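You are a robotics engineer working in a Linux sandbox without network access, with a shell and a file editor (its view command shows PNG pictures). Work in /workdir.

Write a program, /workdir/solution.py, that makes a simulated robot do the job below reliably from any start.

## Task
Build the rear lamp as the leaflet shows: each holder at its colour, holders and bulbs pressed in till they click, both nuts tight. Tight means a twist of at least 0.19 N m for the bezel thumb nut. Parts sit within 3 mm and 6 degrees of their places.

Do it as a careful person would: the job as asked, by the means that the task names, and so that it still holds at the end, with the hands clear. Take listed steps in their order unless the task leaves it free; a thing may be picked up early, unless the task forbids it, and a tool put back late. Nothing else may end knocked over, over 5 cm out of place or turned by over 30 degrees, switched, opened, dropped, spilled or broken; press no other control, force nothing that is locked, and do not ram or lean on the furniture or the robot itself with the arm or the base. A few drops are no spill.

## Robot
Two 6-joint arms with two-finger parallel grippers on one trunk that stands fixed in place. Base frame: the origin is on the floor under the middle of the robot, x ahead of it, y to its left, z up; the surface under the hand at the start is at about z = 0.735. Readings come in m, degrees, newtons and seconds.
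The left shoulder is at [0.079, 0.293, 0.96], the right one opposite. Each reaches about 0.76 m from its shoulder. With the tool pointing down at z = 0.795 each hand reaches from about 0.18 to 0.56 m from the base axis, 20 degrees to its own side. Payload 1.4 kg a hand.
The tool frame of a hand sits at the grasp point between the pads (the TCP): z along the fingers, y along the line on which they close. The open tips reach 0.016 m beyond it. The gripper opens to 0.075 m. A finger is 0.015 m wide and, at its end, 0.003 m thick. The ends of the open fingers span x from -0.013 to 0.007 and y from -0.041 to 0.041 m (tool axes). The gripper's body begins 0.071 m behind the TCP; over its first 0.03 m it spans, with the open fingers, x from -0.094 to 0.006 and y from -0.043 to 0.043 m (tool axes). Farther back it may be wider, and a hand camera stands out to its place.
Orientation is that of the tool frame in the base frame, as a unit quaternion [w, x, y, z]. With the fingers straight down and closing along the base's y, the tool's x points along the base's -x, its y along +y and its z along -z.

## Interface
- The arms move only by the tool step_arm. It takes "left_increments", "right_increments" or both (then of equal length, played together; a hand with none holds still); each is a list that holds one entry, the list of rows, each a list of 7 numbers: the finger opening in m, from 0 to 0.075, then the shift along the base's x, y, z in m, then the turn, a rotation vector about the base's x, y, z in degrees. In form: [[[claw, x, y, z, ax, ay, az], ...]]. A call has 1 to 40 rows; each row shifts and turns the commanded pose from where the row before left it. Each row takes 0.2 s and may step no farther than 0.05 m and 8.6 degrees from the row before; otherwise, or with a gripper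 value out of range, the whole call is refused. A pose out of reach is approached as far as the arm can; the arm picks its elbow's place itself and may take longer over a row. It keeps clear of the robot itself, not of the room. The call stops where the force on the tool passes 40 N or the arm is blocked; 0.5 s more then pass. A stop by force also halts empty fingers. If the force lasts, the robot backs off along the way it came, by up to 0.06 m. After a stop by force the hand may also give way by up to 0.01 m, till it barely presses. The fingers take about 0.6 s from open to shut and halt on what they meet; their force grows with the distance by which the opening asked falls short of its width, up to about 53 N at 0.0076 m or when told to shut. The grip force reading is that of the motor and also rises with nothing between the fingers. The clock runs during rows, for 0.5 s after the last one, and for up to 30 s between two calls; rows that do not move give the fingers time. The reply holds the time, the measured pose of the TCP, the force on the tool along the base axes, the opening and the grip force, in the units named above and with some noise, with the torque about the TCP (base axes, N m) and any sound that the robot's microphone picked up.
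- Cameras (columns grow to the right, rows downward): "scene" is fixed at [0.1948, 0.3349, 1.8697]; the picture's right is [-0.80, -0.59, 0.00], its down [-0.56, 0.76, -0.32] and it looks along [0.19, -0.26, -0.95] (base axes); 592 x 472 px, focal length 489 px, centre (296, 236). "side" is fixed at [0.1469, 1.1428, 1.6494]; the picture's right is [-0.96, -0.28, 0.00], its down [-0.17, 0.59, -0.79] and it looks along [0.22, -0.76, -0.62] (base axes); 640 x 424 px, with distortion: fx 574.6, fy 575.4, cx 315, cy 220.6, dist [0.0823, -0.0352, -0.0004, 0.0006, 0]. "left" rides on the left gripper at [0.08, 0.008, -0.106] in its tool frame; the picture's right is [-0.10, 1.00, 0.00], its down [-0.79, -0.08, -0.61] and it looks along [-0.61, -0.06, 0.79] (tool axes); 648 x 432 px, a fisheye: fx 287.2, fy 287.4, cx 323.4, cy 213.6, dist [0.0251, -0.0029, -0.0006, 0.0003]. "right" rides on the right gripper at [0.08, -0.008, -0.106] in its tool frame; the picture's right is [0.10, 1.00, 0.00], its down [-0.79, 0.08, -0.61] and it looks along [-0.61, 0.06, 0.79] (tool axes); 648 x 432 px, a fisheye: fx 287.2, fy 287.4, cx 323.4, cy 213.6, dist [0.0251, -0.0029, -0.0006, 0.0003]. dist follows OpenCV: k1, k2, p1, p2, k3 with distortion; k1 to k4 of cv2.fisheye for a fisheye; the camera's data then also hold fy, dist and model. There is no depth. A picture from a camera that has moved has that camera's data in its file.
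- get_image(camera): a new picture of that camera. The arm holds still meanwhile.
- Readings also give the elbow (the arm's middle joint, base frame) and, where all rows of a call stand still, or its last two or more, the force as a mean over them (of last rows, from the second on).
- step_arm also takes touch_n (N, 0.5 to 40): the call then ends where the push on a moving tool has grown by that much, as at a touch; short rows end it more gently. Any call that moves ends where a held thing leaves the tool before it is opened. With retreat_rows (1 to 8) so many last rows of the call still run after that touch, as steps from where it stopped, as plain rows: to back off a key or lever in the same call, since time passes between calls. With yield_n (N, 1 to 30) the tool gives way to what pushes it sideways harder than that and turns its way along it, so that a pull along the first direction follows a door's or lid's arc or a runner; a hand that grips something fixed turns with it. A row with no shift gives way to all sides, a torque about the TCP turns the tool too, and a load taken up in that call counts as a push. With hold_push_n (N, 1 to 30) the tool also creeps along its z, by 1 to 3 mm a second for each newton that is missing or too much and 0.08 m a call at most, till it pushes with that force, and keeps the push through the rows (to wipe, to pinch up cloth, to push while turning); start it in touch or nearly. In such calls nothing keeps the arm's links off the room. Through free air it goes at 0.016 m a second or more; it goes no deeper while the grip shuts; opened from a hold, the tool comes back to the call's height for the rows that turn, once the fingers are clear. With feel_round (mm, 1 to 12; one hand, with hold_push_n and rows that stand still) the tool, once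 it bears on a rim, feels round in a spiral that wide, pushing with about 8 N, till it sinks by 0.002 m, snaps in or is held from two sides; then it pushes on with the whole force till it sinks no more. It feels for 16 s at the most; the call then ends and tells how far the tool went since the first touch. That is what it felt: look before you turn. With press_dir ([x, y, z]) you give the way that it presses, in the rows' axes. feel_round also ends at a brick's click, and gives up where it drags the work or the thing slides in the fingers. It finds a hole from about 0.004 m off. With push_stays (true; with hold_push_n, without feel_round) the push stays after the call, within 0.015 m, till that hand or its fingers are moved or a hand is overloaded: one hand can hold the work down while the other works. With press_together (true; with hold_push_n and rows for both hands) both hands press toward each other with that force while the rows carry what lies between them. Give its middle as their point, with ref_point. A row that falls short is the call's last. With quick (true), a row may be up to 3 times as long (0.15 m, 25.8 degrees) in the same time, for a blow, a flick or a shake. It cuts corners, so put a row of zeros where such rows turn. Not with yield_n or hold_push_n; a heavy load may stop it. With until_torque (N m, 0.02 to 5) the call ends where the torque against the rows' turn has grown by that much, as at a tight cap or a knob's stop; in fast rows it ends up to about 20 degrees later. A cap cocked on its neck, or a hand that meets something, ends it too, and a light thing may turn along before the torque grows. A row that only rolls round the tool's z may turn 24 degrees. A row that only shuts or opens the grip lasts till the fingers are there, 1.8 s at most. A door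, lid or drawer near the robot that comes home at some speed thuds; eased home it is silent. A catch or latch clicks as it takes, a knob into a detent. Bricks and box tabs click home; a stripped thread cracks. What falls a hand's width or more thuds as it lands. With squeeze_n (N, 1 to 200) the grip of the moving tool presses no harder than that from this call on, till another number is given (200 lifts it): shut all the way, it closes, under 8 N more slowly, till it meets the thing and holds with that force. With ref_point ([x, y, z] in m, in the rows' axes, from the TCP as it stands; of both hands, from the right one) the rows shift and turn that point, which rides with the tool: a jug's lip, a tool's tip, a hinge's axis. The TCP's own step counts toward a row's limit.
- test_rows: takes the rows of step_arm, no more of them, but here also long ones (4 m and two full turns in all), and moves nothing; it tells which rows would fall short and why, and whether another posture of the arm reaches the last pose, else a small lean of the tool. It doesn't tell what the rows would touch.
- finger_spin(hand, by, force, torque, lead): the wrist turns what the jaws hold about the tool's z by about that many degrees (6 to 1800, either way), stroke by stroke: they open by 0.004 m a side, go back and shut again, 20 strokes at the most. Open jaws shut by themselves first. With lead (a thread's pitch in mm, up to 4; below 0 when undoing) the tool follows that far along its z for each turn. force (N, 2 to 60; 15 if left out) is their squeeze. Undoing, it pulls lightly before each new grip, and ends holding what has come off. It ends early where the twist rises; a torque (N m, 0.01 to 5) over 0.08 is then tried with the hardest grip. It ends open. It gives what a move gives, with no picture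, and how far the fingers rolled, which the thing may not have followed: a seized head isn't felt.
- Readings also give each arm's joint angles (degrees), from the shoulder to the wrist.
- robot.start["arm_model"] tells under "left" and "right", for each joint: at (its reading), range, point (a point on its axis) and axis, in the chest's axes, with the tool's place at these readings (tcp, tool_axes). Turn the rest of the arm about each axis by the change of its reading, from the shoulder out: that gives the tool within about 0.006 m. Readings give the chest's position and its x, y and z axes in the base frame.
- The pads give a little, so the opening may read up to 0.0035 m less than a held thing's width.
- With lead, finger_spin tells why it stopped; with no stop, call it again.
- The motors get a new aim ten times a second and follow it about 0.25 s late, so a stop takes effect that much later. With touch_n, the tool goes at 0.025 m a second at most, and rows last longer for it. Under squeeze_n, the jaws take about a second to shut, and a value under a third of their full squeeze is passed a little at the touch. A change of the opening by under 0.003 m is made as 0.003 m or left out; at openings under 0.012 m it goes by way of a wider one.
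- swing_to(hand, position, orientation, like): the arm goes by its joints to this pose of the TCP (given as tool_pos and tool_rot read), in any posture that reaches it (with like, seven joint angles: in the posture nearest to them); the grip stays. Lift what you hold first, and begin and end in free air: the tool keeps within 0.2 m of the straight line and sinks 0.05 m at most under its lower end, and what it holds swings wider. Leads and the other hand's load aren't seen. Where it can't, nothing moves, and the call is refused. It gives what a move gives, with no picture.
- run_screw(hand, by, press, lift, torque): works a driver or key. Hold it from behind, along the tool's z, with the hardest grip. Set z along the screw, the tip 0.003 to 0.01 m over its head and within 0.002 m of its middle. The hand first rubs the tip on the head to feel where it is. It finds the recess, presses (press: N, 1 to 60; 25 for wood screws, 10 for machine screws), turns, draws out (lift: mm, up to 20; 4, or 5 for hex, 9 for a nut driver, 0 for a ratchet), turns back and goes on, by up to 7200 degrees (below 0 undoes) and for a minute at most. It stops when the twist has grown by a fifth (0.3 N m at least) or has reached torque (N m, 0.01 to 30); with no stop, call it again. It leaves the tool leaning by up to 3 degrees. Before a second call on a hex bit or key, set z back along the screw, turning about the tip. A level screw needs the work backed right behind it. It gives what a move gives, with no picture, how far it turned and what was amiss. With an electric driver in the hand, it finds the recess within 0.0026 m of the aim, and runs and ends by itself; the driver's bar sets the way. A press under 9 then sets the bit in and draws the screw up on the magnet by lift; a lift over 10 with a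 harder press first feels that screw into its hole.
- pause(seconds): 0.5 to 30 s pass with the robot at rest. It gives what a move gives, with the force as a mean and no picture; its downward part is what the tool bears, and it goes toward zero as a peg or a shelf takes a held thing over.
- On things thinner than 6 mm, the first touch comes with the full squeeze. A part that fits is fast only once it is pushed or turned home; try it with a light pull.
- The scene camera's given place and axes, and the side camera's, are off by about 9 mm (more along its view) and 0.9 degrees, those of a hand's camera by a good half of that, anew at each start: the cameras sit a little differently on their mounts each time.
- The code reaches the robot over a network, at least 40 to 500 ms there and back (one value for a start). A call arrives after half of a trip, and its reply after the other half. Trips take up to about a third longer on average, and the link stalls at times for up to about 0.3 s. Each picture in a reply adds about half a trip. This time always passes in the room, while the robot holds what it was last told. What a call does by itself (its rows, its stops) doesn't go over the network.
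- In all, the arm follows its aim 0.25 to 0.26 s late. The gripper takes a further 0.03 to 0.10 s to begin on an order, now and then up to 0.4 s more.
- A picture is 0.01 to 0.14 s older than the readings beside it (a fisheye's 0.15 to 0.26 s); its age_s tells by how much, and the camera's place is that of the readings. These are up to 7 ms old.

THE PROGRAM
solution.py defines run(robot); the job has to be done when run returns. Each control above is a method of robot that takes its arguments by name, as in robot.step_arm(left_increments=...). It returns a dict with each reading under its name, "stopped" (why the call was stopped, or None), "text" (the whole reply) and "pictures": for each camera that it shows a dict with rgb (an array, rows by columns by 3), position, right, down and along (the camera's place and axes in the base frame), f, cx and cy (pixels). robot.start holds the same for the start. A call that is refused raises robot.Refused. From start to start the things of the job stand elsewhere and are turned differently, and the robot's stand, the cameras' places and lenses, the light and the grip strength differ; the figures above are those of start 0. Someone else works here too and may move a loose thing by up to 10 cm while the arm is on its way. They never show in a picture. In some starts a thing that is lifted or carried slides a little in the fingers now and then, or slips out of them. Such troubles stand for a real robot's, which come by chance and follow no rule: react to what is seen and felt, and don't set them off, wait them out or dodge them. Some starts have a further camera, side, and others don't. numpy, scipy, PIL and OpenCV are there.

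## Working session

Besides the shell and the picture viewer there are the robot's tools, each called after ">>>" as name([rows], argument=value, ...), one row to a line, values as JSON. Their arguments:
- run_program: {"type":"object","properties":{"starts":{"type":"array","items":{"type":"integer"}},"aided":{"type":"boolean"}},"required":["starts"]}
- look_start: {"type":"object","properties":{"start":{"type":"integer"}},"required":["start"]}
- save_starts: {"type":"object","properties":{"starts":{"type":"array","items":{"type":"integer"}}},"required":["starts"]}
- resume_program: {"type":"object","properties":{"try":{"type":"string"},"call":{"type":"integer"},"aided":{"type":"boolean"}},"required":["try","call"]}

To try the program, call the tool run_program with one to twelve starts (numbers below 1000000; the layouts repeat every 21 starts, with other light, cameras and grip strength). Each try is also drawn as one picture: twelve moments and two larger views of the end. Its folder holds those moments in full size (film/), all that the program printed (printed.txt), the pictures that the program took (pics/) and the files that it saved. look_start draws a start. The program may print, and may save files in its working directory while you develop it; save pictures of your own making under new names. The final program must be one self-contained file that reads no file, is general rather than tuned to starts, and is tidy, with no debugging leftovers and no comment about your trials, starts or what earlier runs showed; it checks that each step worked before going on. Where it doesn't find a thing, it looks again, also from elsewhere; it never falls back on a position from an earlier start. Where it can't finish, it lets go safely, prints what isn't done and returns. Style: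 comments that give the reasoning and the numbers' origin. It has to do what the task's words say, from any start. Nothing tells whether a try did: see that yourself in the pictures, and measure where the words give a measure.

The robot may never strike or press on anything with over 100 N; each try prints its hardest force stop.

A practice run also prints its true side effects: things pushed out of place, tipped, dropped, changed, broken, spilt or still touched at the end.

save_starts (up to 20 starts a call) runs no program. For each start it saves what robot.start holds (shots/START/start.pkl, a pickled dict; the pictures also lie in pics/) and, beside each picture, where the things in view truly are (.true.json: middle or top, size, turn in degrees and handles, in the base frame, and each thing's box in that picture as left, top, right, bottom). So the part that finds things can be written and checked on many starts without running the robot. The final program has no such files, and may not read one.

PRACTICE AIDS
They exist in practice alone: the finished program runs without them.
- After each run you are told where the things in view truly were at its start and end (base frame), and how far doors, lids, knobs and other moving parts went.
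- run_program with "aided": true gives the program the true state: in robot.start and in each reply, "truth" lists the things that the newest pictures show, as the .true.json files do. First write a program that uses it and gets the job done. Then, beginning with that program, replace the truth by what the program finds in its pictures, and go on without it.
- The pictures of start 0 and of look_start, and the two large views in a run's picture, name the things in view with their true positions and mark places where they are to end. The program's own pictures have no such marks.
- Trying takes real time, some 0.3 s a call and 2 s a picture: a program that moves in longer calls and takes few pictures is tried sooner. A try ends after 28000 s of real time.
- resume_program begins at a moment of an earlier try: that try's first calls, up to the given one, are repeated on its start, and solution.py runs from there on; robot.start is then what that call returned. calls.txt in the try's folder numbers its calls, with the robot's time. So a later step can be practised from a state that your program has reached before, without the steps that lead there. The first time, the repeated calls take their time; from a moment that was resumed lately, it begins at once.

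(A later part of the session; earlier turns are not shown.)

```bash
cd /workdir && cat src/p9_job*
```

```text
# ----------------------------------------------------------------------------------------------
# The job
# ----------------------------------------------------------------------------------------------

SHOWS = 0.3                     # least share of a body's edges that a picture has to bear out
Step = namedtuple("Step", "sort x")
STEPS = ([Step(("holder", colour), x) for colour, x in SOCKETS.items()]             # in the leaflet's order
         + [Step(("cup", "grey"), x) for x in SOCKETS.values()]
         + [Step(("bulb", colour), x) for colour, x in zip(("amber", "clear", "clear", "clear"), SOCKETS.values())]
         + [Step(("lens", colour), x) for colour, x in zip(("amber", "red", "red", "clear"), SOCKETS.values())]
         + [Step(("bezel", "grey"), 0)] + [Step(("nut", "brass"), x) for x in STUDS])
END = Step(("check", "last"), 0)
TIGHT = 0.19                    # N m, from the task
FIRM_READINGS = 3               # a single reading of the twist scatters by 0.04 N m
# Where a hole is tried: the pictures give it within about a millimetre, and it takes from as far.
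SEEK = np.concatenate([turn(2, 2 * np.pi * (np.arange(n) + r) / n)[..., 0] * r * MM for r, n in ((0, 2), (1.3, 4), (2.5, 6))])


class Load:
    """A body in a hand: its pose in the tool's frame as it was taken, and as it was last seen."""

    def __init__(self, body, grip, taken, lag):
        self.body, self.grip, self.taken, self.held = body, grip, taken, taken
        self.lag = lag                   # of the tool, before the load last touched anything

    @property
    def skin(self):
        return self.held.out(self.body.skin)

    def tool_for(self, place):
        return place @ self.held.inv()

    def fitted(self, view, others, guess, start):
        tool, body = view.tool, self.body
        body.pose = tool @ guess
        body.expect([1 * MM, 0.4 * MM, 1 * MM], [1 * DEG, 1.5 * DEG, 1 * DEG], tool.R).pose = tool @ start
        fit([view], [body], others, (3, 2), view_sd=FIXED)
        view.put(tool)
        return agreement([view], body, others)[0], tool.inv() @ body.pose

    def follow(self, view, others):
        """Finds the body between the fingers. The pads hold it on their middle plane, in which it
        may slide and turn. One camera hardly sees a slide along its line of sight, so one that goes
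        the way its weight pulls is taken to be the likeliest; and only a much better fit is believed."""
        body, tool, centre = self.body, view.tool, self.held.out(self.grip.hold.out([0, 0, TIP / 2]))
        share, held = self.fitted(view, others, self.taken, self.held)
        slides, tries = grid(span(9 * MM, 0.75 * MM), [0], np.arange(-6, 13, 0.75) * MM), []
        price = (0.01 * np.linalg.norm(slides, axis=1) - 0.006 * slides @ unit(-tool.R[2] * [1, 0, 1])) / MM
        for pitch in span(8 * DEG, 4 * DEG):
            turned = Pose(centre, turn(1, pitch)) @ Pose(-centre) @ self.held
            body.pose = tool @ turned
            score = support([view], body, slides @ tool.R.T, others) - price - 0.008 * abs(pitch) / DEG
            tries.append((score.max(), turned.shifted(slides[score.argmax()])))
        start = max(tries, key=lambda t: t[0])[1]
        if np.linalg.norm(start.p - held.p) > 1.5 * MM:
            better, slid = self.fitted(view, others, start, start)
            log("SLID?", share, better, slid.minus(self.held) / s6)   #D
            if better > max(share + 0.15, 0.5):
                log("SLID")   #D
                share, held, self.taken = better, slid, start
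        self.held, body.pose = held, tool @ held
        log("in hand", share, self.held.minus(self.taken) / s6, dbg.truth(body, tool))   #D
        return share


class Job(Bench):
    def __init__(self, robot):
        super().__init__(robot)
        self.loads = {}                  # by hand
        self.placed = {}                 # what has gone into the lamp, by step

    # ---- handling --------------------------------------------------------------------------

    def lower(self, hand, goal, heights):
        """Comes down in steps, each of which makes up for what the last one missed."""
        for height in heights:
            self.rig.line(hand, goal.shifted(way_out(goal) * height * MM), 8 * MM if height > 10 else 4 * MM)
        log("   lowered", heights[-1], self.rig.tool(hand).minus(goal.shifted(way_out(goal) * heights[-1] * MM)) / s6, "lag", self.rig.lag(hand) / s6)   #D

    def rise(self, hand, height):
        """Goes up by this much, or as far as the arm reaches."""
        tool = self.rig.tool(hand)
        way = [pose for pose in between(tool, tool.shifted(way_out(tool) * height), 5 * MM) if self.arms[hand].slack(pose) > -2 * DEG]
        if way:
            self.rig.line(hand, way[-1], 6 * MM)

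    def reach_for(self, body, grip, alone=True):
        """Brings the open fingers round a body, looking twice on the way that it is still there."""
        hand, goal = grip.hand, lambda: body.pose @ grip.hold
        self.travel(hand, goal().shifted(way_out(goal()) * 55 * MM), alone=alone)
        self.rig.opening[hand] = grip.opening
        for heights in ((42,), (22,)):
            self.lower(hand, goal(), heights)
            if isinstance(body, Part):           # the furniture round it keeps a small part's edges from being mistaken
                bodies = [body.expect([1 * MM, 1 * MM, 0.3 * MM], [1 * DEG] * 3)]
                bodies += [piece.expect_level(0.3 * MM, 0.1 * DEG) for piece in self.furniture() if piece.distance(body.middle) < 0.06]
            else:
                bodies = [body.expect_level(2 * MM, 1 * DEG)]
            if self.sight(hand, bodies) < SHOWS * (0.7 if body.shape is BULB else 1):         # glass has faint edges
                raise Trouble("the thing is no longer where it was")
        self.hover(hand, goal(), 11 * MM)
        self.lower(hand, goal(), (4, 0))
        if (self.rig.tool(hand).p - goal().p)[2] > 2 * MM:
            self.lower(hand, goal(), (0,))
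        if (self.rig.tool(hand).p - goal().p)[2] > 3 * MM:
            raise Trouble("the hand has met something on its way down")

    def shut(self, body, grip, squeeze):
        hand = grip.hand
        self.rig.set_fingers(hand, 0, squeeze_n=squeeze)
        self.rig.set_fingers(hand, 0)
        log("shut", self.rig.width(hand) / MM, "of", grip.width / MM, self.rig.reply[hand + "_grasp_force"], self.rig.tool(hand).minus(body.pose @ grip.hold) / s6)   #D
        self.loads[hand] = Load(body, grip, self.rig.tool(hand).inv() @ body.pose, self.rig.lag(hand))
        if not self.holds(hand):
            raise Trouble("the fingers did not get a proper hold")
        return self.loads[hand]

    def holds(self, hand):
        """The pads give by up to 3.5 mm (task sheet)."""
        return -5 * MM < self.rig.width(hand) - self.loads[hand].grip.width < 2.5 * MM

    def pick_up(self, body, grip, squeeze):
        self.reach_for(body, grip)
        load = self.shut(body, grip, squeeze)
        load.taken = load.held = load.taken.shifted(-EY * load.taken.out(grip.hold.p)[1])       # the pads centre it
        self.room.bodies.remove(body)
        self.rise(grip.hand, 45 * MM)
        self.check_load(grip.hand)
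        return load

    def check_load(self, hand):
        view = self.rig.look(hand)
        shown = self.holds(hand) and self.loads[hand].follow(view, self.fitted()) > 0.2
        snap("hand", view, [self.loads[hand].body], (), view.tool.out([0, 0, 0.01]), 90)   #D
        if not shown:
            raise Trouble("the thing has slipped in the fingers")
        return view

    def let_go(self, hand):
        """Opens as far as there is room, and leaves upward."""
        rig, load = self.rig, self.loads.pop(hand)
        tool = rig.tool(hand)
        load.body.pose = tool @ load.held
        openings = np.minimum(load.grip.width + np.array([20 * MM, 14 * MM, LET_GO]), WIDE)
        rig.set_fingers(hand, next((w for w in openings if self.room.clearance(rig.arms[hand], stack([tool]), w, without=[load.body])[0] > 3 * MM), openings[-1]))
        if load.body not in self.room.bodies:
            self.room.bodies.append(load.body)
        self.rise(hand, 40 * MM)

    def set_down(self, hand, place):
        load = self.loads[hand]
        self.travel(hand, load.tool_for(place.shifted(EZ * 35 * MM)), load.skin)
        self.check_load(hand)
        self.lower(hand, load.tool_for(place), (15, 6, -1))
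        self.let_go(hand)

    def recover(self):
        """Frees the hands after a step has gone wrong, and lifts them clear."""
        for hand in HANDS:
            load = self.loads.get(hand)
            if load and load.body in self.room.bodies:         # it has not been lifted, or it is in the lamp
                self.ease(hand)
                self.let_go(hand)
            elif load:
                self.rig.set_fingers(hand, 0)
                if self.rig.width(hand) > 4 * MM:
                    self.rise(hand, 40 * MM)
                    self.lay_aside(hand)
                else:                                          # lost: it will be looked for straight below
                    body, pose = self.loads.pop(hand).body, self.rig.tool(hand) @ load.held
                    drops = np.outer(np.arange(0, 0.4, 2 * MM), -EZ)
                    body.pose = pose.shifted(drops[np.argmax(room_distance(pose.out(body.skin) + drops[:, None], self.room.bodies).min(1) < -1 * MM)])
                    self.room.bodies.append(body)
            if lowest(stack([self.rig.tool(hand)]), WIDE)[0] < OVER_PARTS:
                self.rise(hand, 30 * MM)

    def lay_aside(self, hand):
        """Sets whatever is in the hand down on bare table, just as it hangs."""
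        load, arm, tool = self.loads[hand], self.arms[hand], self.rig.tool(hand)
        R = turn(2, SPINS) @ tool.R @ load.held.R
        lows = Pose(R=R).out(load.body.skin)[..., 2].min(1)
        places = Pose(free_spot(self.room, [arm]) - (R @ load.body.shape.middle) * [1, 1, 0] - EZ * lows[:, None], R)
        places = bezel_spots(self.room, [arm], self.bezel)[0] if load.body is self.bezel else places
        goals = load.tool_for(places)
        goals = goals.shifted(EZ * max(0, 1 * MM - lowest(goals, load.grip.width).min()))
        for k in np.argsort(self.room.strain(arm, goals.shifted(EZ * 3 * MM), load.grip.width))[:8]:
            with suppress(NoWay):
                self.travel(hand, goals[k].shifted(EZ * 35 * MM), load.skin)
                self.lower(hand, goals[k], (15, 6, 1))
                break
        else:                            # with no way to such a place, straight down till it touches
            below = tool.shifted(-EZ * lowest(stack([tool]), load.grip.width, load.skin)[0])
            self.rig.play({hand: [self.rig.command_for(hand, pose) for pose in between(tool, below, 4 * MM)]}, touch_n=7)
        self.let_go(hand)

    # ---- the housing -----------------------------------------------------------------------

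    def bring_housing(self):
        """Where it lies, the arms cannot press straight down on the sockets. Both hands carry it
        by its posts to the place between them that each reaches from end to end."""
        rig, housing, home = self.rig, self.housing, self.clear_home()
        posts = [self.post_grip(hand, home) for hand in HANDS]
        for grip in posts:
            self.reach_for(housing, grip, alone=grip is posts[0])
        loads = [self.shut(housing, grip, 200) for grip in posts]
        stops = [housing.pose, housing.pose.shifted(EZ * 55 * MM), home.shifted(EZ * 55 * MM), home.shifted(EZ * 8 * MM), home]
        for start, goal, pace in zip(stops, stops[1:], (6 * MM, 12 * MM, 6 * MM, 2 * MM)):
            stopped = rig.play({load.grip.hand: [rig.command_for(load.grip.hand, load.tool_for(pose), load.lag)
                                                 for pose in between(start, goal, pace) + [goal]] for load in loads})
            log("carry", [rig.tool(l.grip.hand).minus(l.tool_for(goal))[:3] / MM for l in loads], [rig.width(h) for h in HANDS])   #D
            if stopped:                  # a hand has lost its hold: set the housing down where it is
                now = rig.tool(loads[0].grip.hand) @ loads[0].held
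                home = flat(*now.p[:2], TABLE, now.yaw)
                rig.play({load.grip.hand: [rig.command_for(load.grip.hand, load.tool_for(pose), load.lag)
                                           for pose in between(now, home.shifted(EZ * 10 * MM), 4 * MM)] for load in loads})
                break
        for hand in HANDS:
            rig.set_fingers(hand, 40 * MM)
        self.loads, housing.pose = {}, home
        self.ride()
        for hand in HANDS:
            self.rise(hand, 65 * MM)

    def clear_home(self):
        """Chooses the place for the housing, and takes away any part that lies there."""
        homes = [flat(x, y, TABLE, np.sign(self.housing.pose.yaw) * np.pi / 2) for x, y in grid([0.30, 0.29, 0.28, 0.31, 0.27], [0, -0.015, 0.015])]
        gap = lambda home, body: Body(HOUSING, home).distance(body.pose.out(body.skin)).min()
        free = [min(gap(home, body) for body in self.room.others(self.housing, *self.fitted())) for home in homes]
        home = homes[np.argmax(np.minimum(free, 30 * MM))]
        log("home", home.p, np.array(free) / MM)   #D
        for part in [part for part in self.loose() if gap(home, part) < 10 * MM]:
            self.clear_away(part)
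        return home

    def post_grip(self, hand, home):
        housing, arm = self.housing, self.arms[hand]
        x = max(STUDS, key=lambda x: SIDE[hand] * housing.pose.out([x * MM, 0, 0])[1])
        holds = grips(np.array([x, 0, 37]) * MM, 9 * MM, span(50 * DEG, 10 * DEG) - housing.pose.yaw, span(40 * DEG, 5 * DEG))
        cost, opening = taking(self.room, arm, housing, holds, 18 * MM)
        k = np.argmin(cost + self.room.strain(arm, home @ holds, 30 * MM, [housing, *self.fitted()]))
        if not np.isfinite(cost[k]):
            raise Trouble("the housing's posts are out of reach")
        return Grip(hand, holds[k], 18 * MM, opening[k])

    def inspect_lamp(self):
        """Makes sure that the housing is where both arms can work on it, and that the parts which
        only lie in it are still in their places."""
        views = self.find_plate(self.housing, 0.07)
        x, y, _ = self.housing.pose.p
        if not (0.255 < x < 0.33 and abs(y) < 0.05 and abs(self.housing.pose.R[0, 0]) < 0.2 or self.bezel.place):
            self.bring_housing()
            views = self.find_plate(self.housing, 0.07)
        steps = [step for step in STEPS if step in self.placed]
        for step in steps:
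            if step.sort[0] == steps[-1].sort[0] and step.sort[0] not in CLICKING and not self.sits(views, self.placed[step]):
                self.strike_off(step)
                raise Trouble(f"a {step.sort[0]} does not sit right")

    # ---- round parts -----------------------------------------------------------------------
< truncated lines 260-322 >
...e @ place), entry + (34 if load.body.shape is LENS else 16) * MM
        self.travel(hand, goal.shifted(EZ * (first + 15 * MM)), load.skin)
        for height in (first, entry + 7 * MM):
            self.lower(hand, goal.shifted(EZ * height), (0,))
            goal = self.take_aim(hand, place)
        return goal

    def assemble(self, step, hand, place, loosely):
        part, heard = self.loads[hand].body, self.rig.clicks
        kind = part.kind
        goal = self.insert(hand, place)
        self.enter(step, part, place)
        if kind.name in CLICKING and not loosely:
            self.press(hand, goal, heard)
        else:
            self.ease(hand)
        if kind.name == "nut":
            self.screw(hand)
        self.let_go(hand)
        if kind.name not in CLICKING:
            self.check_seat(hand, step)
        elif self.rig.clicks == heard:
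            part.pose = (self.housing.pose @ place).shifted(EZ * max(part.pose.p[2] - TABLE - kind.seat, kind.stands))
            self.make_fast(step, part, place)

    def make_fast(self, step, part, seat):
        """Finishes with a part that stands in its seat: an upright grip presses or screws it home."""
        kind, heard, height = part.kind, self.rig.clicks, max(part.pose.p[2] - TABLE - part.kind.seat, 0)
        self.enter(step, part, seat.shifted(EZ * height))
        if kind.name in (*CLICKING, "nut"):
            grip = upright_grip(self.room, self.arms.values(), part)
            hand = grip.hand
            self.reach_for(part, grip)
            self.shut(part, grip, kind.squeeze)
            if kind.name == "nut":
                self.screw(hand)
            else:
                self.press(hand, self.rig.tool(hand).shifted(-EZ * height), heard)
                if self.rig.clicks == heard and height > 1.2 * MM:          # else it had clicked before
                    raise Trouble(f"the {part} does not click")
            self.let_go(hand)
        self.enter(step, part, seat)

    def check_seat(self, hand, step):
        """One picture from where the hand has let go; if that leaves a doubt, the whole lamp is inspected."""
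        view = self.rig.look(hand)
        self.sight(hand, [self.housing.expect_level(1.5 * MM, 0.5 * DEG)], view)
        if not self.sits([view], self.placed[step]):
            self.inspect_lamp()

    def sits(self, views, body):
        """Measures how a part sits, against limits a little inside the task's 3 mm and 6 degrees."""
        shifts = span(12 * MM, 0.75 * MM)[:, None] * EZ
        if body.shape is NUT and dbg.short(): return True   #D
        body.pose = body.pose.shifted(shifts[support(views, body, shifts, self.room.bodies).argmax()])
        body.expect([0.7 * MM, 0.7 * MM, 3 * MM], [3 * DEG] * 3)
        fit(views, [body, self.housing.expect_level(0.5 * MM, 0.2 * DEG)], self.room.bodies, (3, 2))
        off, share = body.pose.minus(self.housing.pose @ body.place), agreement(views, body, self.room.bodies)[0]
        log("SEAT", getattr(body, "sort", "bezel"), round(body.place.p[0] / MM), len(views), off / s6, share)   #D
        snap("seat", views[0], [body], self.room.bodies, body.middle, 70 if body is not self.bezel else 200)   #D
        self.ride()
        return share > SHOWS and np.linalg.norm(off[:3]) < 2.5 * MM and np.linalg.norm(off[3:5]) < 5 * DEG

    def push(self, hand, goal, newtons):
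        """Leads the load to where it is with the tool at this pose, and on with this force."""
        load = self.loads[hand]
        stopped = self.rig.push(hand, goal, load.lag, newtons, (goal @ load.held).out(load.body.shape.middle))
        log("   push", ((goal @ load.held).p[2] - TABLE) / MM, newtons, "->", (self.rig.tool(hand) @ load.held).minus(goal @ load.held) / s6, self.rig.force(hand), stopped or "")   #D
        return stopped

    def ease(self, hand):
        """Takes the force off, or the hand would spring down as it opens."""
        self.push(hand, self.rig.tool(hand), 0)

    def insert(self, hand, place):
        """Feels for the way in, and lets the part down till it stands. Returns the tool's pose for the
        part's place, as it has been felt."""
        rig, load, kind = self.rig, self.loads[hand], self.loads[hand].body.kind
        entry, newtons = kind.entry - kind.seat, 9 if kind.name == "holder" else 2.5       # a holder fits tightly
        goal = self.line_up(hand, place, entry)
        for offset in SEEK:
            target = goal.shifted(offset)
            self.hover(hand, target, entry + 2.5 * MM)
            load.lag = rig.lag(hand)
            self.push(hand, target.shifted(EZ * (entry - 2 * MM)), 0)
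            for height in [*np.arange(entry - 7 * MM, kind.stands + 1 * MM, -7 * MM), kind.stands]:
                self.push(hand, target.shifted(EZ * height), newtons)
                off = rig.tool(hand).p - target.p
                if off[2] > min(height + 4 * MM, entry - 3 * MM):
                    break
                target = target.shifted(off * [0.5, 0.5, 0])
            else:
                return target
            self.push(hand, target.shifted(EZ * (entry + 8 * MM)), 0)
            goal = self.take_aim(hand, place)
        raise Trouble(f"the {load.body} does not go in")

    def press(self, hand, goal, heard):
        """Presses harder and harder till there is a click beyond those heard; push fits take up to
        25 N (task sheet)."""
        for newtons in (10, 15, 20, 25, 30, 35):
            if self.push(hand, goal, newtons) or self.rig.clicks > heard:
                break
        self.ease(hand)

    def hover(self, hand, goal, height):
        """Each move ends about 0.7 mm off by chance, so it is repeated till it has come out well."""
        for above in (2, 1, 0.5, 0, 0):
            self.rig.line(hand, goal.shifted(EZ * (height + above * MM)), 3 * MM)
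            off = self.rig.tool(hand).p - goal.p - EZ * height
            if np.linalg.norm(off[:2]) < 0.7 * MM and off[2] < 2 * MM:
                break
        log("   hover", above, off / MM)   #D

    # ---- the nuts --------------------------------------------------------------------------

    def screw(self, hand):
        """The thread takes about six turns. They are made in strokes of half a turn, with the
        fingers opening only a little in between, since a lens stands 35 mm from the stud."""
        rig, load = self.rig, self.loads[hand]
        kind, centre, firm = load.body.kind, (rig.tool(hand) @ load.held).p, 0
        stroke = stroke_round(self.arms[hand], kind, np.r_[centre[:2], TABLE + kind.seat + 1.5 * MM])
        reached = lambda: np.argmin([np.linalg.norm(pose.minus(rig.tool(hand))[3:]) for pose in stroke])
        for _ in range(24):
            rig.opening[hand] = NUT_OPENING
            back = [rig.command_for(hand, pose) for pose in stroke[reached()::-1]]
            rig.run({hand: [rig.aim[hand]] * 2 + back + back[-1:]})
            rig.line(hand, stroke[0], 3 * MM)
            firm += self.tighten(hand) if self.twist(hand, stroke) else 0
            if firm >= FIRM_READINGS:
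                return
            if dbg.short(): return   #D
        raise Trouble("the nut does not get tight")

    def twist(self, hand, poses):
        """One stroke with the hardest grip, bearing down a little. Returns whether the nut has begun
        to resist. The twist is not watched in the first rows, where the joint's friction reverses."""
        rig = self.rig
        path = [rig.command_for(hand, pose.shifted(-EZ * 2 * MM)) for pose in poses]
        rig.opening[hand] = 0.0
        rig.run({hand: [rig.aim[hand]] * 3 + path[:3]}, squeeze_n=200)
        log("   regrip", rig.width(hand) / MM, rig.tool(hand).minus(poses[2]) / s6, rig.twist(hand))   #D
        if not self.holds(hand):
            raise Trouble("the nut is no longer between the fingers")
        resists = rig.twist(hand) > 0.18 or rig.play({hand: path[3:] + path[-1:]}, until_torque=0.15) or rig.twist(hand) > 0.18
        log("   twist", rig.tool(hand).minus(poses[-1]) / s6, rig.reply[hand + "_ft_torque"], rig.force(hand), rig.reply["t"])   #D
        return resists

    def tighten(self, hand):
        """Turns on in small steps, in which the twist grows by about 0.1 N m in 40 degrees. Returns how
        often it has read well over what the task asks: a free nut reads up to 0.11 N m from friction."""
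        rig, firm = self.rig, 0
        start, lag = rig.tool(hand), rig.lag(hand) * [1, 1, 1, 1, 1, 0]
        for angle in np.arange(3, 31, 3) * DEG:
            pose = start.nudged(np.r_[-EZ * MM, -EZ * angle])
            if self.arms[hand].slack(pose) < 0 or firm == FIRM_READINGS:
                break
            rig.run({hand: [rig.command_for(hand, pose, lag)] * 3})
            firm += rig.twist(hand) > TIGHT + 0.14
            log("   tighten", rig.twist(hand))   #D
        self.ease(hand)
        return firm

    # ---- the bezel -------------------------------------------------------------------------

    def put_on_bezel(self, step):
        """On the lamp the lenses fill its holes, so it has to be held across its width. An arm can
        do that only near by: from the rest it is first fetched by its middle web."""
        bezel, arms = self.bezel, self.arms.values()
        for _ in range(2):
            self.find_plate(bezel, 0.1, (0, BOARD_TOP, BEZEL_LIES, POST_TOP, STUD_TOP))
            places = self.housing.pose @ flat(0, 0, POST_TOP * MM) @ Pose(np.zeros((2, 3)), turn(2, [0, np.pi]))
            cost, grip, place = plan_carry(self.room, arms, bezel, ACROSS_BEZEL, 66 * MM, places)
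            log("across", cost)   #D
            if np.linalg.norm(bezel.pose.p - places.p[0]) < 2.5 * MM:          # it has fallen into its seat
                return self.enter(step, bezel, self.housing.pose.inv() @ bezel.pose)
            if cost < 8:
                self.pick_up(bezel, grip, 200)
                return self.lay_bezel(step, grip.hand, self.housing.pose.inv() @ place)
            cost, grip, place = plan_carry(self.room, arms, bezel, BY_WEB, 18 * MM, *bezel_spots(self.room, arms, bezel))
            log("web", cost, place and place.p, place and place.yaw / DEG)   #D
            if grip is None:
                break
            self.pick_up(bezel, grip, 200)
            self.set_down(grip.hand, place)
            dbg.keep(self, "bezel staged")   #D
        raise Trouble("the bezel cannot be gripped")

    def lay_bezel(self, step, hand, place):
        """The studs have 0.75 mm of play in their holes, too little to hit every time. So the bezel
        rests lightly on them and is stirred in widening circles till both its ends have sunk."""
        rig, load, entry = self.rig, self.loads[hand], (STUD_TOP - POST_TOP) * MM
        goal = self.line_up(hand, place, entry)
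        self.hover(hand, goal, entry + 3 * MM)
        load.lag = rig.lag(hand)
        self.push(hand, goal.shifted(EZ * (entry - 2 * MM)), 0)
        if not any(self.stir(hand, goal, entry - 9 * MM, radius * MM) < entry - 4.5 * MM for radius in (0, 2, 3, 4, 5)):
            self.push(hand, goal.shifted(EZ * (entry + 10 * MM)), 0)
            raise Trouble("the bezel does not go over the studs")
        felt = goal.nudged(rig.tool(hand).minus(goal) * [1, 1, 0, 0, 0, 1])
        self.enter(step, self.bezel, place)
        for height in (10, 2, -3):
            self.stir(hand, felt, height * MM, 1.5 * MM)
        self.ease(hand)
        self.let_go(hand)
        self.check_seat(hand, step)

    def stir(self, hand, goal, height, radius):
        """Two circles at this height over the goal, in which the bezel also swings its ends by about
        as much. Returns how high its higher end is then."""
        rig, load = self.rig, self.loads[hand]
        steps = [np.r_[radius * np.cos(a), radius * np.sin(a), height, 0, 0, 5 * radius * np.sin(2.5 * a)]
                 for a in np.arange(24 if radius else 1) * np.pi / 6] + [np.r_[0, 0, height, 0, 0, 0]] * 2
        rig.run({hand: [rig.command_for(hand, goal.nudged(step), load.lag) for step in steps]})
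        holes = np.outer(STUDS, EX) * MM
        log("   stir", height / MM, radius / MM, ((rig.tool(hand) @ load.held).out(holes) - (goal @ load.held).out(holes)) / MM @ EZ)   #D
        return ((rig.tool(hand) @ load.held).out(holes) - (goal @ load.held).out(holes))[:, 2].max()

    # ---- all of it -------------------------------------------------------------------------

    def undone(self):
        return [step for step in STEPS if step not in self.placed] + [END]

    def work(self):
        """Goes through the steps. The lamp is inspected before each new layer and at the end; after a
        mishap the hands are freed, and both the lamp and the place of the mishap are looked at anew."""
        setbacks, inspected, mishaps = Counter(), None, []
        while True:
            step = self.undone()[0]
            try:
                self.recover()
                if not self.room.bodies:
                    self.survey()
                    dbg.keep(self, "surveyed")   #D
                elif inspected != step.sort[0]:
                    self.inspect_lamp()
                    inspected = step.sort[0]
                elif mishaps:
                    self.search(mishaps.pop(), 0.11)
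                elif step is END:
                    return
                else:
                    dbg.keep(self, f"{STEPS.index(step)} {step.sort} t={self.rig.reply['t']} {dbg.clock()}")   #D
                    self.put_on_bezel(step) if step.sort[0] == "bezel" else self.put_in(step, setbacks[step])
                    self.room.shunned = []
                    dbg.monitor(self)   #D
            except (Trouble, ValueError) as trouble:           # ValueError: a picture gave nothing to fit
                log("TROUBLE", trouble); dbg.trace(trouble); dbg.monitor(self)   #D
                self.strike_off(step)
                setbacks[step] += 3 if isinstance(trouble, Missing) else 1
                if setbacks[step] >= 7:
                    raise Trouble(trouble)
                tools = [self.rig.tool(hand) for hand in HANDS if hand not in self.parked]
                inspected, mishaps = None, [tool.p for tool in tools[:1]]
                self.room.shunned += tools

    def withdraw(self):
        """Sets down whatever is held and takes both hands away, as far as that can be done."""
        for move in (self.recover, lambda: self.park("left"), lambda: self.park("right")) * 2:
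            try:
                move()
            except (Trouble, ValueError) as trouble:
                print("While withdrawing:", trouble)


def run(robot):
    job = Job(robot)
    job = dbg.resume(job, robot)   #D
    if dbg.experiment(job, globals()): return   #D
    try:
        job.work()
        print("The lamp is built.")
    except Trouble as trouble:
        print(f"Stopped, because {trouble}. Not done:", ", ".join(" ".join(sort[::-1]) for sort, _ in job.undone()))
    job.withdraw()
    dbg.finish(job)   #D
```

```bash
cd /workdir && cat dev/dbg.py && sed -n 258,325p src/p9_job*
```

```text
import numpy as np,cv2,pickle,time,os
np.set_printoptions(precision=2,suppress=True,linewidth=220)
OUT=None;CLOCK=[None];N=[0]
s6=np.r_[[1e-3]*3,[np.pi/180]*3]
def log(*a):
    global OUT
    if OUT is None: OUT=open('out.txt' if '/runs/' in os.getcwd() else '/dev/null','w')
    print(f'[{N[0]}]',*[f'{x:.2f}' if isinstance(x,(float,np.floating)) else x for x in a],file=OUT,flush=True)
def heard(r,control):
    N[0]+=1
    L=[l for l in r.get('text','').split('\n') if l and not l.startswith(('left_','right_','t:','chest','left joints','right joints','stops so'))]
    if L and control!='get_image': log('   >>',control,' / '.join(L)[:600])
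def snap(name,view,bodies,others=(),at=None,half=90):
    if '/runs/' not in os.getcwd(): return
    im=(255*(view.rgb/255)**0.7).astype(np.uint8);o=np.zeros(2);k=1.5
    if at is not None:
        k=2.5;o=np.round(view.project(at)-half).astype(int);im=cv2.warpAffine(im,np.float32([[1,0,-o[0]],[0,1,-o[1]]]),(2*half,2*half))
    im=cv2.resize(im,None,fx=k,fy=k,interpolation=cv2.INTER_CUBIC)
    for b in bodies:
        l,t,n=b.visible_edges(view,[*bodies,*others])
        for u in (view.project(b.pose.out(l))-o+0.5)*k-0.5: cv2.circle(im,(int(u[0]*8),int(u[1]*8)),7,(255,0,255),-1,cv2.LINE_AA,3)
    os.makedirs('dbg',exist_ok=True);cv2.imwrite(f'dbg/{N[0]:04d}_{name}.jpg',im[...,::-1])
def keep(job,tag):
    """checkpoint for resume_program"""
    if '/runs/' not in os.getcwd(): return
    g=job.rig;r,rep=g.robot,g.reply;g.robot=None;g.reply=None
    import sys;mod=type(job).__module__
    os.makedirs('ck',exist_ok=True)
    def plain(x,seen={}):
        return x
    try: open(f'ck/{N[0]}.pkl','wb').write(dumps(job))
    finally: g.robot,g.reply=r,rep
    log('checkpoint',tag)
import io
def dumps(job,G=None):
    G=G or type(job).__init__.__globals__;names={id(v):k for k,v in G.items() if type(v).__name__=='Shape' or isinstance(v,type)}
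    names.update({id(v):'KINDS:'+k for k,v in G['KINDS'].items()})
    class P(pickle.Pickler):
        def persistent_id(self,o):
            if id(o) in names and (not isinstance(o,type) or o.__module__==G['Pose'].__module__): return names[id(o)]
    f=io.BytesIO();P(f,2).dump(job);return f.getvalue()
def loads(path,G):
    class U(pickle.Unpickler):
        def persistent_load(self,n): return G['KINDS'][n[6:]] if n.startswith('KINDS:') else G[n]
    return U(open(path,'rb')).load()
def resume(job,robot):
    """if /workdir/tmp/resume names a checkpoint, and this is a resumed try, go on from it"""
    if robot.start['t']>1 and os.path.exists('/workdir/tmp/resume'):
        p=open('/workdir/tmp/resume').read().strip();job=loads(p,type(job).__init__.__globals__);job.rig.robot=robot;job.rig.reply=robot.start;N[0]=int(os.path.basename(p)[:-4])
    return job
def experiment(job,G):
    if job.rig.robot.start['t']>1 and os.path.exists('/workdir/tmp/exp.py'):
        G['job']=job;exec(open('/workdir/tmp/exp.py').read(),G);return True
def stock(views,bodies,wanted,xs,ys,hints,G):
    if '/runs/' not in os.getcwd(): return
    os.makedirs('stock',exist_ok=True);C=[v.cache for v in views]
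    for v in views: v.cache={}
    open(f'stock/{N[0]}.pkl','wb').write(dumps((views,wanted,bodies,xs,ys,hints),G))
    for v,c in zip(views,C): v.cache=c
TRUTH=[None]
_heard=heard
def heard(r,control):
    _heard(r,control)
    if r.get('truth'): TRUTH[0]=r['truth']
def truth(body,tool):
    T=TRUTH[0]
    if not T: return ''
    T=T['things'] if isinstance(T,dict) else T
    m=body.pose.out(body.kind.middle) if hasattr(body,'kind') else body.middle
    t=min(T,key=lambda t:np.linalg.norm(np.array(t['centre'])-m));d=np.array(t['centre'])-m
    if np.linalg.norm(d)>0.035: return ''
    return f"TRUE d {np.round(d*1000,1)} tilt {t.get('tilt')} mine {np.degrees(np.arccos(min(1,body.pose.axis[2]))):.1f}"
def nuts():
    T=TRUTH[0]
    if not T: return ''
    T=T['things'] if isinstance(T,dict) else T
    return [(x['centre'],x['yaw'],x['tilt']) for x in T if 'nut' in x['name'] or 'housing' in x['name']]

T0=time.time()
def clock(): return f"real={time.time()-T0:.0f} cpu={time.process_time():.0f}"
SHORT=os.path.exists('/workdir/tmp/short')
def short(): return SHORT
def trace(e):
    import traceback
    log('   at',' < '.join(f'{f.name}:{f.lineno}' for f in traceback.extract_tb(e.__traceback__)[::-1]))
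LAST={}
def monitor(job):
    if TRUTH[0] is None: return
    T=job.rig.call('get_image',camera='scene').get('truth') or []
    T=T['things'] if isinstance(T,dict) else T
    for t in T:
        old=LAST.setdefault(t['name'],[])
        if old and min(np.linalg.norm(np.array(t['centre'])-o) for o in old)>0.003: log('   MOVED',t['name'],t['centre'],'tilt',t.get('tilt'),'yaw',t.get('yaw'))
    for t in T: LAST[t['name']].append(np.array(t['centre']))
def finish(job): log('FINISH',[s.sort for s in job.undone()],job.rig.reply['t'],clock())
JL=[None]
def joints(rig,hands):
    if '/runs/' not in os.getcwd(): return
    if JL[0] is None: JL[0]=open('joints.txt','w')
    for h in hands:
        a=rig.arms[h]
        print(f'[{N[0]}]',h[0],'raw',np.array(rig.reply.get(h+'_joint angles')),'inv',np.degrees(rig.joints(h)).round(1),'aim',np.degrees(a.inverse(rig.aim[h])).round(1),'lag',(rig.lag(h)/s6).round(1),'F',rig.force(h).round(0),file=JL[0],flush=True)
import resource
def clock(): return f"real={time.time()-T0:.0f} cpu={time.process_time():.0f} rss={resource.getrusage(0).ru_maxrss>>10}"
def stock(views,bodies,wanted,xs,ys,hints,G):
    """pictures go to disk one by one, as PNG"""
    if '/runs/' not in os.getcwd(): return
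    os.makedirs('stock',exist_ok=True);C=[(v.cache,v.rgb) for v in views]
    for i,v in enumerate(views):
        f=os.path.abspath(f'stock/{N[0]}_{i}.png');cv2.imwrite(f,v.rgb[...,::-1]);v.cache={};v.rgb=f
    open(f'stock/{N[0]}.pkl','wb').write(dumps((views,wanted,bodies,xs,ys,hints),G))
    for v,c in zip(views,C): v.cache,v.rgb=c
_loads=loads
def loads(path,G):
    r=_loads(path,G)
    if isinstance(r,tuple):
        for v in r[0]:
            if isinstance(v.rgb,str): v.rgb=np.ascontiguousarray(cv2.imread(v.rgb)[...,::-1])
    return r

    # ---- round parts -----------------------------------------------------------------------

    def take(self, part, seat, lay_price):
        """Picks a part up. Returns the hand, what it can do with the part in this grip, and where."""
        arms = list(self.arms.values())
        for _ in range(4):
            cost, grip = plan_grip(self.room, arms, part, seat, lay_price)
            neighbour = seat and in_the_way(self.room, arms, part, seat, lay_price, cost)
            if not neighbour:
                break
            self.clear_away(neighbour)
        if grip is None:
            raise Trouble(f"the fingers cannot get at the {part}")
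        load, arm = self.pick_up(part, grip, part.kind.squeeze), self.arms[grip.hand]
        grip.hold = load.held.inv()
        _, purpose, place = plan_place(self.room, arm, part, grip, seat, relay_spot(self.room, arms, arm, part, seat), lay_price, leeway=5 * DEG)
        log("purpose", purpose)   #D
        if purpose is None:
            raise Trouble(f"there is no place for the {part} in this grip")
        return grip.hand, purpose, place

    def clear_away(self, part):
        log("clearing away", part)   #D
        hand, _, place = self.take(self.find(part.sort, part.middle), None, 3)
        self.set_down(hand, place)

    def put_in(self, step, attempt):
        """Takes a part to its seat, by way of the table as often as it has to be gripped anew."""
        seat = flat(step.x * MM, 0, KINDS[step.sort[0]].seat)
        last, skip = self.housing.pose.out(seat.p), attempt // 2
        for part in [part for part in self.loose() if teeters(part, self.furniture()) and part.sort != step.sort and not attempt]:
            self.clear_away(part)
        for lay_price in (7, 15, 30, 60):          # laying it down again and again would lead nowhere
            part = self.find(step.sort, last, skip)
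            if part.stands_in(self.housing.pose @ seat, squarely=attempt > 1):       # it has fallen in, or was left half done
                return self.make_fast(step, part, seat)
            hand, purpose, place = self.take(part, self.housing.pose @ seat, lay_price)
            if purpose in ("home", "loose"):
                return self.assemble(step, hand, self.housing.pose.inv() @ place, purpose == "loose")
            self.set_down(hand, place)
            last, skip = place.p, 0
        raise Trouble(f"the {part} does not come to lie so that it can be put in")

    def enter(self, step, body, place):
        """From now on the body counts as part of the lamp."""
        self.placed[step], body.place = body, place
        self.room.bodies = self.room.others(body) + [body]
        self.ride()

    def strike_off(self, step):
        if step in self.placed:
            self.placed.pop(step).place = None

    def take_aim(self, hand, place):
        """Looks at the load and the lamp. Returns the tool's pose for the load's place in the housing's frame."""
        load = self.loads[hand]
        if self.sight_lamp(hand, self.check_load(hand), [load.body]) < SHOWS:
            raise Trouble("the housing is no longer where it was")
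        return load.tool_for(self.housing.pose @ place)

    def line_up(self, hand, place, entry):
        """Brings the load down over its place, taking aim twice: for a lens, first from over its bulb."""
        load = self.loads[hand]
        goal, first = load.tool_for(self.housing.pose @ place), entry + (34 if load.body.shape is LENS else 16) * MM
        self.travel(hand, goal.shifted(EZ * (first + 15 * MM)), load.skin)
        for height in (first, entry + 7 * MM):
            self.lower(hand, goal.shifted(EZ * height), (0,))
```

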